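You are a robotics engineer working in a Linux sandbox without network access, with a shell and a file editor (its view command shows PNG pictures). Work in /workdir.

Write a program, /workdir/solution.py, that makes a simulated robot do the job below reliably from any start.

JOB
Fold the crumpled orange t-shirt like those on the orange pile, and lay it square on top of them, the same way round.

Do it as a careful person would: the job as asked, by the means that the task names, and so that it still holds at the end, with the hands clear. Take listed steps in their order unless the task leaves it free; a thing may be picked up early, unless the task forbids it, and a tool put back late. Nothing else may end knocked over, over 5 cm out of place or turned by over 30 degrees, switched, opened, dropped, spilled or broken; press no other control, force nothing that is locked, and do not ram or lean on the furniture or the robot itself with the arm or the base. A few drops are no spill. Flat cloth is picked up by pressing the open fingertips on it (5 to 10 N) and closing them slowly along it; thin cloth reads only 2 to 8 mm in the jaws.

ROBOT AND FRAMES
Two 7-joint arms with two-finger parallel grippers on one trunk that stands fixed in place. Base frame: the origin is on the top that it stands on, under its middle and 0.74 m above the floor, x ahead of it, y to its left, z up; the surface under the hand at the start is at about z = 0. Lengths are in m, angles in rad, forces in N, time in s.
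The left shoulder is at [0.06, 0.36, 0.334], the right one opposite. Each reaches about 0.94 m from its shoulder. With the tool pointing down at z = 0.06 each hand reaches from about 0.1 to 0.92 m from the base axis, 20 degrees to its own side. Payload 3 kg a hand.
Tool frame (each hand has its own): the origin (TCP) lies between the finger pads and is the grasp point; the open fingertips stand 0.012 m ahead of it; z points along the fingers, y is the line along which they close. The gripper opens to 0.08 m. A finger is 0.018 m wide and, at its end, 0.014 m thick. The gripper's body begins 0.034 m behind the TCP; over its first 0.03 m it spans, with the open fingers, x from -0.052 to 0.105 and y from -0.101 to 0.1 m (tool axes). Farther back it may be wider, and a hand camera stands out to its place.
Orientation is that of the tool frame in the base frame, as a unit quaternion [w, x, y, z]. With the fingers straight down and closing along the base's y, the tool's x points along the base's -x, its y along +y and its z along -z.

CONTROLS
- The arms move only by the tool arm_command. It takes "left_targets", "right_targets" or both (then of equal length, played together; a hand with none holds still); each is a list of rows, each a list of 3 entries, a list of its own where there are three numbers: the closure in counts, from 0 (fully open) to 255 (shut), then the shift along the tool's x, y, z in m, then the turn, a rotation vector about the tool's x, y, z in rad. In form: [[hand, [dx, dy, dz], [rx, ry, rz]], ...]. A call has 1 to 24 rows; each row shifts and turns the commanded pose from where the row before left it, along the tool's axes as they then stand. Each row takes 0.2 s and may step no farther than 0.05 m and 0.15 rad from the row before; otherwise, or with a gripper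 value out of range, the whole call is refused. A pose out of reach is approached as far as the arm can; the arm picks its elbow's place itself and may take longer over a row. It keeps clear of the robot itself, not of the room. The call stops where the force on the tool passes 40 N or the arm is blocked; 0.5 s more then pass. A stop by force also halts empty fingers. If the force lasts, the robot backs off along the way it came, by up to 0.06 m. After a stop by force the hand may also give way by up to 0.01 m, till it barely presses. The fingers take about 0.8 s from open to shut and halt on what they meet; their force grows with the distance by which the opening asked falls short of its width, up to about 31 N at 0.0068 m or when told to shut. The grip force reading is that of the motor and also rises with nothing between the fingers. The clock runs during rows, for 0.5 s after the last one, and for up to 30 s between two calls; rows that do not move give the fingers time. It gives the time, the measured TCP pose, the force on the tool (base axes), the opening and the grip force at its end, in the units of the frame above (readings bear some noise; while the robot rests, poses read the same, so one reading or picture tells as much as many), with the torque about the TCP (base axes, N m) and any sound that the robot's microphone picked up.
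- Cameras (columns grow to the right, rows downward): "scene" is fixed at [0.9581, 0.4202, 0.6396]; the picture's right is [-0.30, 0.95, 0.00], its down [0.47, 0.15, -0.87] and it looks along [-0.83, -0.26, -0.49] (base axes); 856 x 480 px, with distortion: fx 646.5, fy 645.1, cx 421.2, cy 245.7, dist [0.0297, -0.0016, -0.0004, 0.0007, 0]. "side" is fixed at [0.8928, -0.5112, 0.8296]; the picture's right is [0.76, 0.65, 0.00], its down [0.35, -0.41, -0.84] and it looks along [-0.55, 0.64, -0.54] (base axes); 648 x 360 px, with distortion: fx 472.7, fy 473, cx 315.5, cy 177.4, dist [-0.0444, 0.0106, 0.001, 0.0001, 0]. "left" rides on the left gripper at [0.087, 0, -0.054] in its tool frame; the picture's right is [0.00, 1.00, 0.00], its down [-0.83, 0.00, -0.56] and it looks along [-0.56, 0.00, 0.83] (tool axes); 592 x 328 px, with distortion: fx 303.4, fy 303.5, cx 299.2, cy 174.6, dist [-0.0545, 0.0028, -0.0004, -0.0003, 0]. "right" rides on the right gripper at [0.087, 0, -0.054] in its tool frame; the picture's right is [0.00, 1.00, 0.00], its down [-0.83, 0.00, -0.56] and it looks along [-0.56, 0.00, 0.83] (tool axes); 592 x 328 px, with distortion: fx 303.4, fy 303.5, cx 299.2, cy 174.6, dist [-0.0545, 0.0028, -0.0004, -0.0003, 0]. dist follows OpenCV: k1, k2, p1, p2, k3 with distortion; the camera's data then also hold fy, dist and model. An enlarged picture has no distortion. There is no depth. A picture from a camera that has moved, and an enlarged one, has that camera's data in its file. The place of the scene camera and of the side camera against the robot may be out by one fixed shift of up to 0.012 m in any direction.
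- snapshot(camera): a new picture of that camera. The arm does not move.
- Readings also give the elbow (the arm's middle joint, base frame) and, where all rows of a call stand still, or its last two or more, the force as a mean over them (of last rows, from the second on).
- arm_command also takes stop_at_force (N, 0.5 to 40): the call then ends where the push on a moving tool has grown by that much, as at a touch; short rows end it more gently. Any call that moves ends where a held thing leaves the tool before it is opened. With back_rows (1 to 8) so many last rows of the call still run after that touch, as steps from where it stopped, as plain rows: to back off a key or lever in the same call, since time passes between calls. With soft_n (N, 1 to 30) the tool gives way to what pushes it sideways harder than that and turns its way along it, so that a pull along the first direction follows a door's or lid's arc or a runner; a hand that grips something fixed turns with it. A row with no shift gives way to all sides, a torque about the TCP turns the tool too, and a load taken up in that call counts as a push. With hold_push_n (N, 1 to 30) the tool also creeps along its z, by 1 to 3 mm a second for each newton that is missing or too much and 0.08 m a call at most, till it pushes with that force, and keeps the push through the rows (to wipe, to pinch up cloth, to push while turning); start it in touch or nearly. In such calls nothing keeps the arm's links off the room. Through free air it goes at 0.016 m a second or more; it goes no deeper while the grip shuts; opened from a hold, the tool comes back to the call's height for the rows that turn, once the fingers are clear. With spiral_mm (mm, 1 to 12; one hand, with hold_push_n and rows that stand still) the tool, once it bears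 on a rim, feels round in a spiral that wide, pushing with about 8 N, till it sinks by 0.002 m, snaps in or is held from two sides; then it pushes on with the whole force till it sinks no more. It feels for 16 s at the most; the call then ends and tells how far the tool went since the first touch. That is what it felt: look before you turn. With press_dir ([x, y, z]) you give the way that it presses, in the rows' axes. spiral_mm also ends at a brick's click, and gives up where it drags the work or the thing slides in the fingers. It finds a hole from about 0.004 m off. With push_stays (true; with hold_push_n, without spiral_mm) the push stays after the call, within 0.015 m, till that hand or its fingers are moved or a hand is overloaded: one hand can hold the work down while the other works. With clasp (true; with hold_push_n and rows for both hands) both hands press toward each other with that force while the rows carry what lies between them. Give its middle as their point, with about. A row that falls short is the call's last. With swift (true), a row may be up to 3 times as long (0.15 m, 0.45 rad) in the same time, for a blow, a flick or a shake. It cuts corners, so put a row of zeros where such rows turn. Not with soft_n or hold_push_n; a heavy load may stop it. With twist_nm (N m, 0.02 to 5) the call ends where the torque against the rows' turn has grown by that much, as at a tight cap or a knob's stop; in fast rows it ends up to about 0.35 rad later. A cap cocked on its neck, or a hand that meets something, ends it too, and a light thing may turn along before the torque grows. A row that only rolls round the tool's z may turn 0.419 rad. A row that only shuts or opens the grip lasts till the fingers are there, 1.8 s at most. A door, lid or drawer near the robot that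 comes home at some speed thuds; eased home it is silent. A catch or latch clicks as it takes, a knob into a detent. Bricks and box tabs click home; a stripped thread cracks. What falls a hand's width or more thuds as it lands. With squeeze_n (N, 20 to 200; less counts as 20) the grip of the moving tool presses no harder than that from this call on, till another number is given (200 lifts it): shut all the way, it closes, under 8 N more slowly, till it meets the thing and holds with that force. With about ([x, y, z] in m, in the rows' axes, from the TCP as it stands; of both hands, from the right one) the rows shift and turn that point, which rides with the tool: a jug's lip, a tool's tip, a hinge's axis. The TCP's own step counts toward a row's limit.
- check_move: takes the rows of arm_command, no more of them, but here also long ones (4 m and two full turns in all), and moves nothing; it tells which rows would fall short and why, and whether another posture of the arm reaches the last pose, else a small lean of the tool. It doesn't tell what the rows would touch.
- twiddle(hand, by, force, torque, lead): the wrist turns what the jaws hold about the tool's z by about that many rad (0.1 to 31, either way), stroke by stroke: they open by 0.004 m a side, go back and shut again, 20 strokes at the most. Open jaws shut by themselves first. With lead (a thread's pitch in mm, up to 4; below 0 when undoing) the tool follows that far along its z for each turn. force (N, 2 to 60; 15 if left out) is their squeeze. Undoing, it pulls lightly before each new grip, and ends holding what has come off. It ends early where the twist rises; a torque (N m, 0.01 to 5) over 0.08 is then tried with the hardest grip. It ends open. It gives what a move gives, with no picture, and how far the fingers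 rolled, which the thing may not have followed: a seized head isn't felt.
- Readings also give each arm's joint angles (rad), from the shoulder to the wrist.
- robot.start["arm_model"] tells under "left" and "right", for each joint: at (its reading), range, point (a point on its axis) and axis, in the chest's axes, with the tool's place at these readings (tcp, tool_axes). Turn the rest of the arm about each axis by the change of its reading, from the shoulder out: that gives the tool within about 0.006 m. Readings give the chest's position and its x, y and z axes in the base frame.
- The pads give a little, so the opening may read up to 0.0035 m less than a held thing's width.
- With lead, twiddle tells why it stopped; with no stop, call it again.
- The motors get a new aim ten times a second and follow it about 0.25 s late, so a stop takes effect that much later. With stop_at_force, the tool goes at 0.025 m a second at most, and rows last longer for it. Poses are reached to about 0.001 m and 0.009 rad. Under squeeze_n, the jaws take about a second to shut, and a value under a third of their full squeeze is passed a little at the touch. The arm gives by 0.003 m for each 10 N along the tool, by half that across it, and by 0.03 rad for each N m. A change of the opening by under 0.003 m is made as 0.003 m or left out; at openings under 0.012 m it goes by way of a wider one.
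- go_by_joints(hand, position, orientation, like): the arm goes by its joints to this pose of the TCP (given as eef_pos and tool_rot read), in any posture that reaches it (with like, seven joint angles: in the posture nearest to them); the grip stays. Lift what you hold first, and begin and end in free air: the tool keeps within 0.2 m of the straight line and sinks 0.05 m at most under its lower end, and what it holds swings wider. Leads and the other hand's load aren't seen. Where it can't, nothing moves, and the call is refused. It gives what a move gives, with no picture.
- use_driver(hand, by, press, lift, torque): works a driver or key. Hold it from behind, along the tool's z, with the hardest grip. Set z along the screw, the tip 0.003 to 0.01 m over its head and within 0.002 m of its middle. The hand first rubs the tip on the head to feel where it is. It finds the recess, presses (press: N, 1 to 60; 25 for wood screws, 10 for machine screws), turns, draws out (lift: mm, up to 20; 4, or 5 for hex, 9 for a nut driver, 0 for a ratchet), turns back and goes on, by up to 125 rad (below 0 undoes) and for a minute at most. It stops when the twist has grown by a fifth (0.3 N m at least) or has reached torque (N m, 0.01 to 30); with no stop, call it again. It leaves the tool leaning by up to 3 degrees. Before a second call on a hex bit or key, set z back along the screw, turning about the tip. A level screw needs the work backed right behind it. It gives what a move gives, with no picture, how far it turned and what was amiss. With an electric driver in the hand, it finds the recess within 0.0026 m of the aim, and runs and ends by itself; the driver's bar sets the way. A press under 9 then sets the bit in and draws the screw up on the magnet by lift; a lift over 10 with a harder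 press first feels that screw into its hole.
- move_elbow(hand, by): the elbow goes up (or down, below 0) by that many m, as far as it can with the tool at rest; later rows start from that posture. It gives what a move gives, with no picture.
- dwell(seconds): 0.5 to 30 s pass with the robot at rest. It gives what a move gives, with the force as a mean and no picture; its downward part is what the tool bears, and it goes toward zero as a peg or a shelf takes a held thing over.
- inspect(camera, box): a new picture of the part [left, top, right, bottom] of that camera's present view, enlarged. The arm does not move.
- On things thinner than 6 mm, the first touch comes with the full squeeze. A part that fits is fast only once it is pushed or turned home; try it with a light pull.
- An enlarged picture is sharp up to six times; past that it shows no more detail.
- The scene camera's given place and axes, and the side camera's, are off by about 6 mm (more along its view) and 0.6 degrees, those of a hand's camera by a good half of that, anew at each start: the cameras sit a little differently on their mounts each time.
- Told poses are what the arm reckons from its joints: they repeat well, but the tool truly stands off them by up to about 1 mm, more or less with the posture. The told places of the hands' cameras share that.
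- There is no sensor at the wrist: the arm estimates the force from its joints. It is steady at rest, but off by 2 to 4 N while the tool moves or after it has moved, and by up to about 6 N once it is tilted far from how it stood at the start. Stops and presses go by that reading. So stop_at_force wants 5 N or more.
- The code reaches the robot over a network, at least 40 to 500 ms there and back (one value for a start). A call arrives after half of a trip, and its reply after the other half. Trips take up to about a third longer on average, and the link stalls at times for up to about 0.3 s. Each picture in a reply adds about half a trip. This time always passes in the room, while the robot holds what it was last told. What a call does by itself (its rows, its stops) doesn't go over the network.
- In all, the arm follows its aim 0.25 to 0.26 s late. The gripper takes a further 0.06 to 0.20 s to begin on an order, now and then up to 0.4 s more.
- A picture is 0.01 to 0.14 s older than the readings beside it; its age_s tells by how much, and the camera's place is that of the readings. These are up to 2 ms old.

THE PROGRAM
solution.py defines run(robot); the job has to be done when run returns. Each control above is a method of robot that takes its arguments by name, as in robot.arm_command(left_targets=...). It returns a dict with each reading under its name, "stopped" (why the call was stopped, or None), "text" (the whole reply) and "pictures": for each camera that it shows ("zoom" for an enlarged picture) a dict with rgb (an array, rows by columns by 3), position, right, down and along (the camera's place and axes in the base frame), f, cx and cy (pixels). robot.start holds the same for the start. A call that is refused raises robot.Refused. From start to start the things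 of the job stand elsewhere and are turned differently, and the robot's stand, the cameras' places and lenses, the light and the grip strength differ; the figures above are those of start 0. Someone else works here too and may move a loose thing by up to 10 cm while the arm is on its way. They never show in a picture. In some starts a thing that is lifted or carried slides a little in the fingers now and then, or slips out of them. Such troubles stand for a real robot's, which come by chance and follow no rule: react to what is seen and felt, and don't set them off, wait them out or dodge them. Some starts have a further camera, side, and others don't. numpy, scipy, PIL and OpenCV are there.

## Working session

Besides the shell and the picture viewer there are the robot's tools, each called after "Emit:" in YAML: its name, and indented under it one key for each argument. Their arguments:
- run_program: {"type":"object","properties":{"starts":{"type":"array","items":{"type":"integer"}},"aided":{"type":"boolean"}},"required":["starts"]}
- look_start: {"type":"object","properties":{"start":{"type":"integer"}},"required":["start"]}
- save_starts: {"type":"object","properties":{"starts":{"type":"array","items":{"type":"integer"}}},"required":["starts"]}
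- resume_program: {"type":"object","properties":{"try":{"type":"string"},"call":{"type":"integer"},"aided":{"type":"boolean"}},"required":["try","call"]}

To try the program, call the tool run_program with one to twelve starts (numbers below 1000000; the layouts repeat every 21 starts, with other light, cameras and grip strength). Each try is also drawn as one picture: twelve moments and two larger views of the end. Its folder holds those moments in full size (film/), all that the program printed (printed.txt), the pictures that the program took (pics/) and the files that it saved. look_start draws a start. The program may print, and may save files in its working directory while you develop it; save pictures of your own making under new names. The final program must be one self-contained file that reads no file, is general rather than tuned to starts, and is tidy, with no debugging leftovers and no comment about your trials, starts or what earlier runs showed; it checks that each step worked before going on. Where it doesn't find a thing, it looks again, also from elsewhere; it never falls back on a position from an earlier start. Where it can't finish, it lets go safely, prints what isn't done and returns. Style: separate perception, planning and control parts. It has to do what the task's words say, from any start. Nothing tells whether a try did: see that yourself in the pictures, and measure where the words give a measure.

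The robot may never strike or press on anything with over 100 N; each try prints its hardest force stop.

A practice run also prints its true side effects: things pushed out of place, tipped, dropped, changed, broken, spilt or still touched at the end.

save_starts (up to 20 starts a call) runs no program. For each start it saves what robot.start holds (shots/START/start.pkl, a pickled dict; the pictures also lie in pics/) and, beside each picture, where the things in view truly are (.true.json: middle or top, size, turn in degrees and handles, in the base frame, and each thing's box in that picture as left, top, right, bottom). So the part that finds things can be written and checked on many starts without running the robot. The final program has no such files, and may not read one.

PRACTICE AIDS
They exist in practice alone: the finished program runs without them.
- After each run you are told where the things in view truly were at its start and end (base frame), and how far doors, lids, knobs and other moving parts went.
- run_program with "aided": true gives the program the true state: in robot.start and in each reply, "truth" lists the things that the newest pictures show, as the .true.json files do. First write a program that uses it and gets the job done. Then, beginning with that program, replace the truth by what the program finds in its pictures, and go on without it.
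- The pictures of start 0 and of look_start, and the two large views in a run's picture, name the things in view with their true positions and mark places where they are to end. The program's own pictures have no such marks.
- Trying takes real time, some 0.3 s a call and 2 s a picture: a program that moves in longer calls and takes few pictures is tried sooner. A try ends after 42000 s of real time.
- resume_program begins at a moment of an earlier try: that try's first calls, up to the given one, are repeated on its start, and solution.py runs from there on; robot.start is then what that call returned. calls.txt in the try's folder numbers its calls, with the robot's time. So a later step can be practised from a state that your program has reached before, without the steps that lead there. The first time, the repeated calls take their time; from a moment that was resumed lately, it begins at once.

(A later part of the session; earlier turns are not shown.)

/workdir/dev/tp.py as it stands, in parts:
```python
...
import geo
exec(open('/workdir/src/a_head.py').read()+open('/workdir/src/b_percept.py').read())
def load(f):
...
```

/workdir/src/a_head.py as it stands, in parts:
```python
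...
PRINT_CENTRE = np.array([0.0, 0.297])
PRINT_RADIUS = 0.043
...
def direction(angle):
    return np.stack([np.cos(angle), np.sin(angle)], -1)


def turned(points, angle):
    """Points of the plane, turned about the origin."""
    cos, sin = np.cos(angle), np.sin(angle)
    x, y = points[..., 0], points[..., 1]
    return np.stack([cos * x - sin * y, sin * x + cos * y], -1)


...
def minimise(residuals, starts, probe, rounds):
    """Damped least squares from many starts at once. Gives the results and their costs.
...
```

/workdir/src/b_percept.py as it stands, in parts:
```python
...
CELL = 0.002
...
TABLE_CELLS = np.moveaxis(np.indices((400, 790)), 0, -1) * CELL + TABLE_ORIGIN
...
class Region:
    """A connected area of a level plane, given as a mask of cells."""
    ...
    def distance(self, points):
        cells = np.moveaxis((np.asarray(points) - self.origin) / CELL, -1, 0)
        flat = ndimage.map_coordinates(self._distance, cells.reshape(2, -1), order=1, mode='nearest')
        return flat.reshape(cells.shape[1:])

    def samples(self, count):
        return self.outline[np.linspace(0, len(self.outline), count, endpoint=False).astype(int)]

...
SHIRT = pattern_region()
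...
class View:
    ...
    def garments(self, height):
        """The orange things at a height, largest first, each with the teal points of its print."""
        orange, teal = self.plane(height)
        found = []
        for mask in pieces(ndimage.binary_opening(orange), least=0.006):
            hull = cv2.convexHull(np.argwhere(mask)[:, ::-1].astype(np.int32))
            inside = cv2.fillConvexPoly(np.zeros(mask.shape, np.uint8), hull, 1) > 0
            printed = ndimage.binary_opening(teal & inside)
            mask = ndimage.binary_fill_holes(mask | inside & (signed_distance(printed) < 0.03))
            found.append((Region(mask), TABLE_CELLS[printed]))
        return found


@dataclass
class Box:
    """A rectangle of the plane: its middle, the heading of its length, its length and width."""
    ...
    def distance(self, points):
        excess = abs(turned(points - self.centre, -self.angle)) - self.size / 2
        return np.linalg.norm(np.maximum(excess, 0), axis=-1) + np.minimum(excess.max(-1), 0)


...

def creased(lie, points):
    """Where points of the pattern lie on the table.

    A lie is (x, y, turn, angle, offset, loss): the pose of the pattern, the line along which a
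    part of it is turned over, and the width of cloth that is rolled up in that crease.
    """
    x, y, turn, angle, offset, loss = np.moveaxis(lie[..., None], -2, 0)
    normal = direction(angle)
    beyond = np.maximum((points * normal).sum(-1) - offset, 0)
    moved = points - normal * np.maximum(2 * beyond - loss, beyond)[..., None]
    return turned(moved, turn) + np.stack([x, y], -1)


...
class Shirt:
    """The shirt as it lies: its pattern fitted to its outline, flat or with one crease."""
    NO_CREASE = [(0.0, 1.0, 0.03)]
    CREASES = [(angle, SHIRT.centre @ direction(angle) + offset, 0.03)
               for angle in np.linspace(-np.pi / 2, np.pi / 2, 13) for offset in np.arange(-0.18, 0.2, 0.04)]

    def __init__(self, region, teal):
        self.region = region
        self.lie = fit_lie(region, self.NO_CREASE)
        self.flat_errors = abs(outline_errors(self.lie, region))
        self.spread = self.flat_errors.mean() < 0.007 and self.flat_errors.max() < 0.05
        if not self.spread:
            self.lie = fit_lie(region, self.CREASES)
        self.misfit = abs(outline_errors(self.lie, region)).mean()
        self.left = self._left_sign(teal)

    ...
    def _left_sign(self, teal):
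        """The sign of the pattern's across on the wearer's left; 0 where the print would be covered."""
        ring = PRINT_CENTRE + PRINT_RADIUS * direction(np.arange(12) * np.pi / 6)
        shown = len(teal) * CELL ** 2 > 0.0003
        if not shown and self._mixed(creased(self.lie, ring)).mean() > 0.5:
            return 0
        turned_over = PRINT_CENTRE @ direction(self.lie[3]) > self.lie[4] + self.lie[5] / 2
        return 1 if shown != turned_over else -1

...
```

View /tmp/a.png

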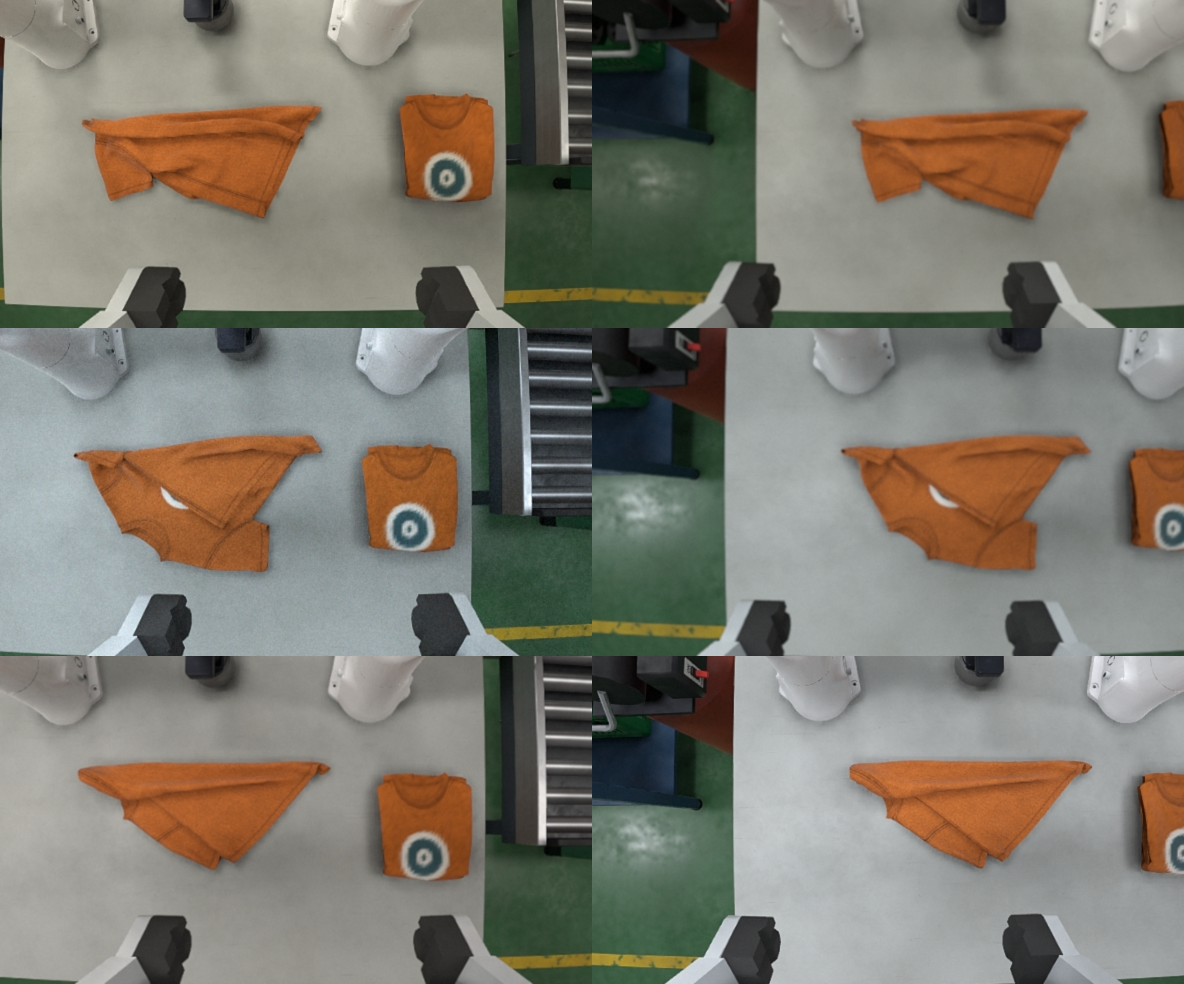

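View /tmp/tops.png

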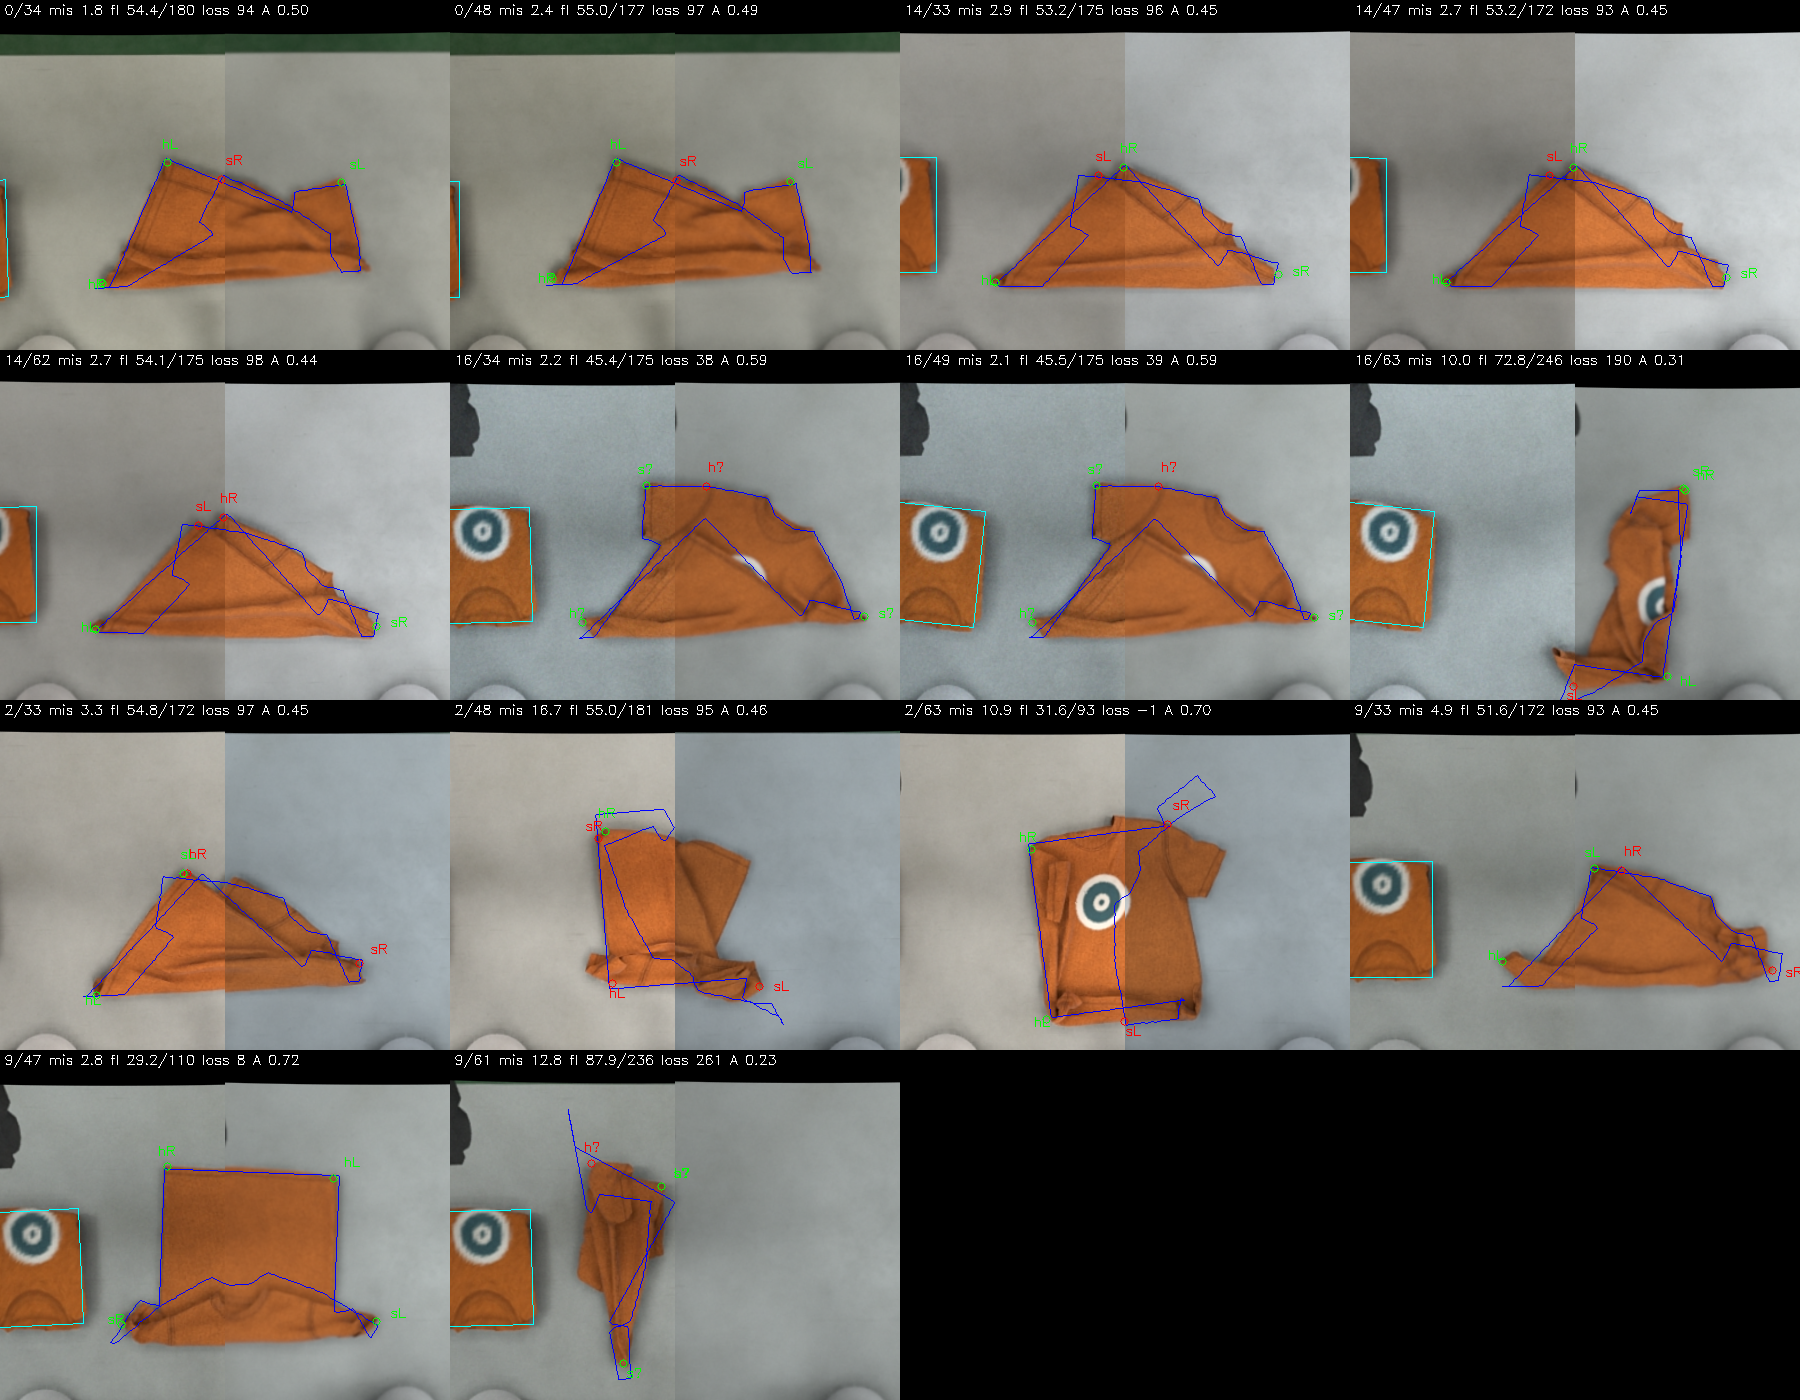

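```bash
cd /workdir; python3 - <<'E'
s=open('src/b_percept.py').read()
a=s.index('def creased('); b=s.index('@dataclass\nclass Corner')
s=s[:a]+'''def unpack(lie):
    """A lie is the pattern's pose (x, y, turn), the line along which a part is turned over (angle,
    offset), and how that part lies off its mirror image (loss into the crease, slip along it, twist).
    """
    x, y, turn, angle, offset, loss, slip, twist = np.moveaxis(lie[..., None], -2, 0)
    normal = direction(angle)
    pivot = SHIRT.centre + normal * (offset - normal @ SHIRT.centre)[..., None]
    return np.stack([x, y], -1), turn, angle, pivot, np.stack([loss, slip], -1), twist


def creased(lie, points):
    """Where points of the pattern lie on the table."""
    origin, turn, angle, pivot, shift, twist = unpack(lie)
    lower = turned(points - pivot, -angle)
    upper = np.minimum(turned(lower - shift, twist) * [-1, 1], [0, np.inf])
    return origin + turned(pivot + turned(np.where(lower[..., :1] > 0, upper, lower), angle), turn)


def layers(lie, points):
    """The points of the pattern's plane in both layers at points of the table, and how far past the crease."""
    origin, turn, angle, pivot, shift, twist = unpack(lie)
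    lower = turned(points - origin, -turn)
    local = turned(lower - pivot, -angle)
    return lower, pivot + turned(turned(local * [-1, 1], -twist) + shift, angle), local[..., 0]


def outline_errors(lie, region, count=110):
    """How far the seen outline is from the lie's, and how far the lie's sticks out of the seen one."""
    lower, upper, beyond = layers(lie, region.samples(count))
    seen = np.maximum(np.minimum(SHIRT.distance(lower), SHIRT.distance(upper)), beyond)
    return np.concatenate([seen, np.maximum(region.distance(creased(lie, SHIRT.samples(count))), 0)], -1)


def fit_lie(region, teal, creases):
    """The lie that best explains an outline and its print, from creases given as (angle, offset)."""
    def residuals(lie):
        errors = outline_errors(lie, region) / 0.006
        parts = [errors / (1 + errors ** 2) ** 0.25, (lie[..., 5:] - [0.03, 0, 0]) / [0.03, 0.02, 0.08],
                 np.minimum(lie[..., 5:6], 0) / 0.002]
        if len(teal):
            off = np.linalg.norm(creased(lie, PRINT_CENTRE[None]) - teal.mean(0), axis=-1)
            parts.append(np.maximum(off - PRINT_RADIUS, 0) / 0.005)
        return np.concatenate(parts, -1)

    starts = np.array([(0, 0, turn, *crease, 0.04, 0, 0) for crease in creases
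                       for turn in np.arange(24) * np.pi / 12])
    starts[:, :2] = region.samples(60).mean(0) - creased(starts, SHIRT.samples(60)).mean(1)
    starts = starts[np.argsort((residuals(starts) ** 2).sum(-1))[:64]]
    lies, costs = minimise(residuals, starts, np.array([1, 1, 4, 4, 1, 1, 1, 4]) * 1e-3, rounds=16)
    return lies[costs.argmin()]


'''+s[b:]
s=s.replace("NO_CREASE = [(0.0, 1.0, 0.03)]","NO_CREASE = [(0.0, 1.0)]").replace("+ offset, 0.03)\n","+ offset)\n")
s=s.replace("fit_lie(region, self.NO_CREASE)","fit_lie(region, teal, self.NO_CREASE)").replace("fit_lie(region, self.CREASES)","fit_lie(region, teal, self.CREASES)")
s=s.replace("shown = len(teal) * CELL ** 2 > 0.0003","shown = len(teal) > 0")
s=s.replace("found.append((Region(mask), TABLE_CELLS[printed]))","found.append((Region(mask), TABLE_CELLS[printed & (printed.sum() * CELL ** 2 > 0.0003)]))")
open('src/b_percept.py','w').write(s)
E
python3 dev/tp.py /tmp/tops.png runs/005_* | tail -3; grep -h -A1 "^looked" runs/005_start{14,2,9}/log.txt | grep own | cut -c1-200 | sed -n '1p;4p;7p'
```

```text
5_start9 33 (array([0.361, 0.381]), np.float64(0.0), array([0.23 , 0.194])) 0.56 0.40 1.23
5_start9 47 (array([0.364, 0.384]), np.float64(2.5), array([0.23 , 0.193])) 0.78 0.30 1.06
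5_start9 61 (array([0.364, 0.383]), np.float64(1.4), array([0.23 , 0.195])) 0.49 0.26 1.00
      {'top_z': 0.051, 'own_corners': [[0.238, 0.272, 0.005], [0.456, 0.053, 0.01], [0.26, -0.286, 0.038], [0.468, -0.003, 0.008]], 'lies_open': 0.46, 'neck': [0.301, -0.222, 0.002]}
      {'top_z': 0.048, 'own_corners': [[0.237, 0.262, 0.01], [0.46, 0.083, 0.01], [0.278, -0.26, 0.005], [0.448, -0.025, 0.001]], 'lies_open': 0.46, 'neck': [0.268, -0.238, 0.002]}
      {'top_z': 0.046, 'own_corners': [[0.281, 0.141, 0.002], [0.45, -0.045, 0.019], [0.341, -0.38, 0.008], [0.476, -0.044, 0.002]], 'lies_open': 0.46, 'neck': [0.364, -0.299, 0.002]}
```

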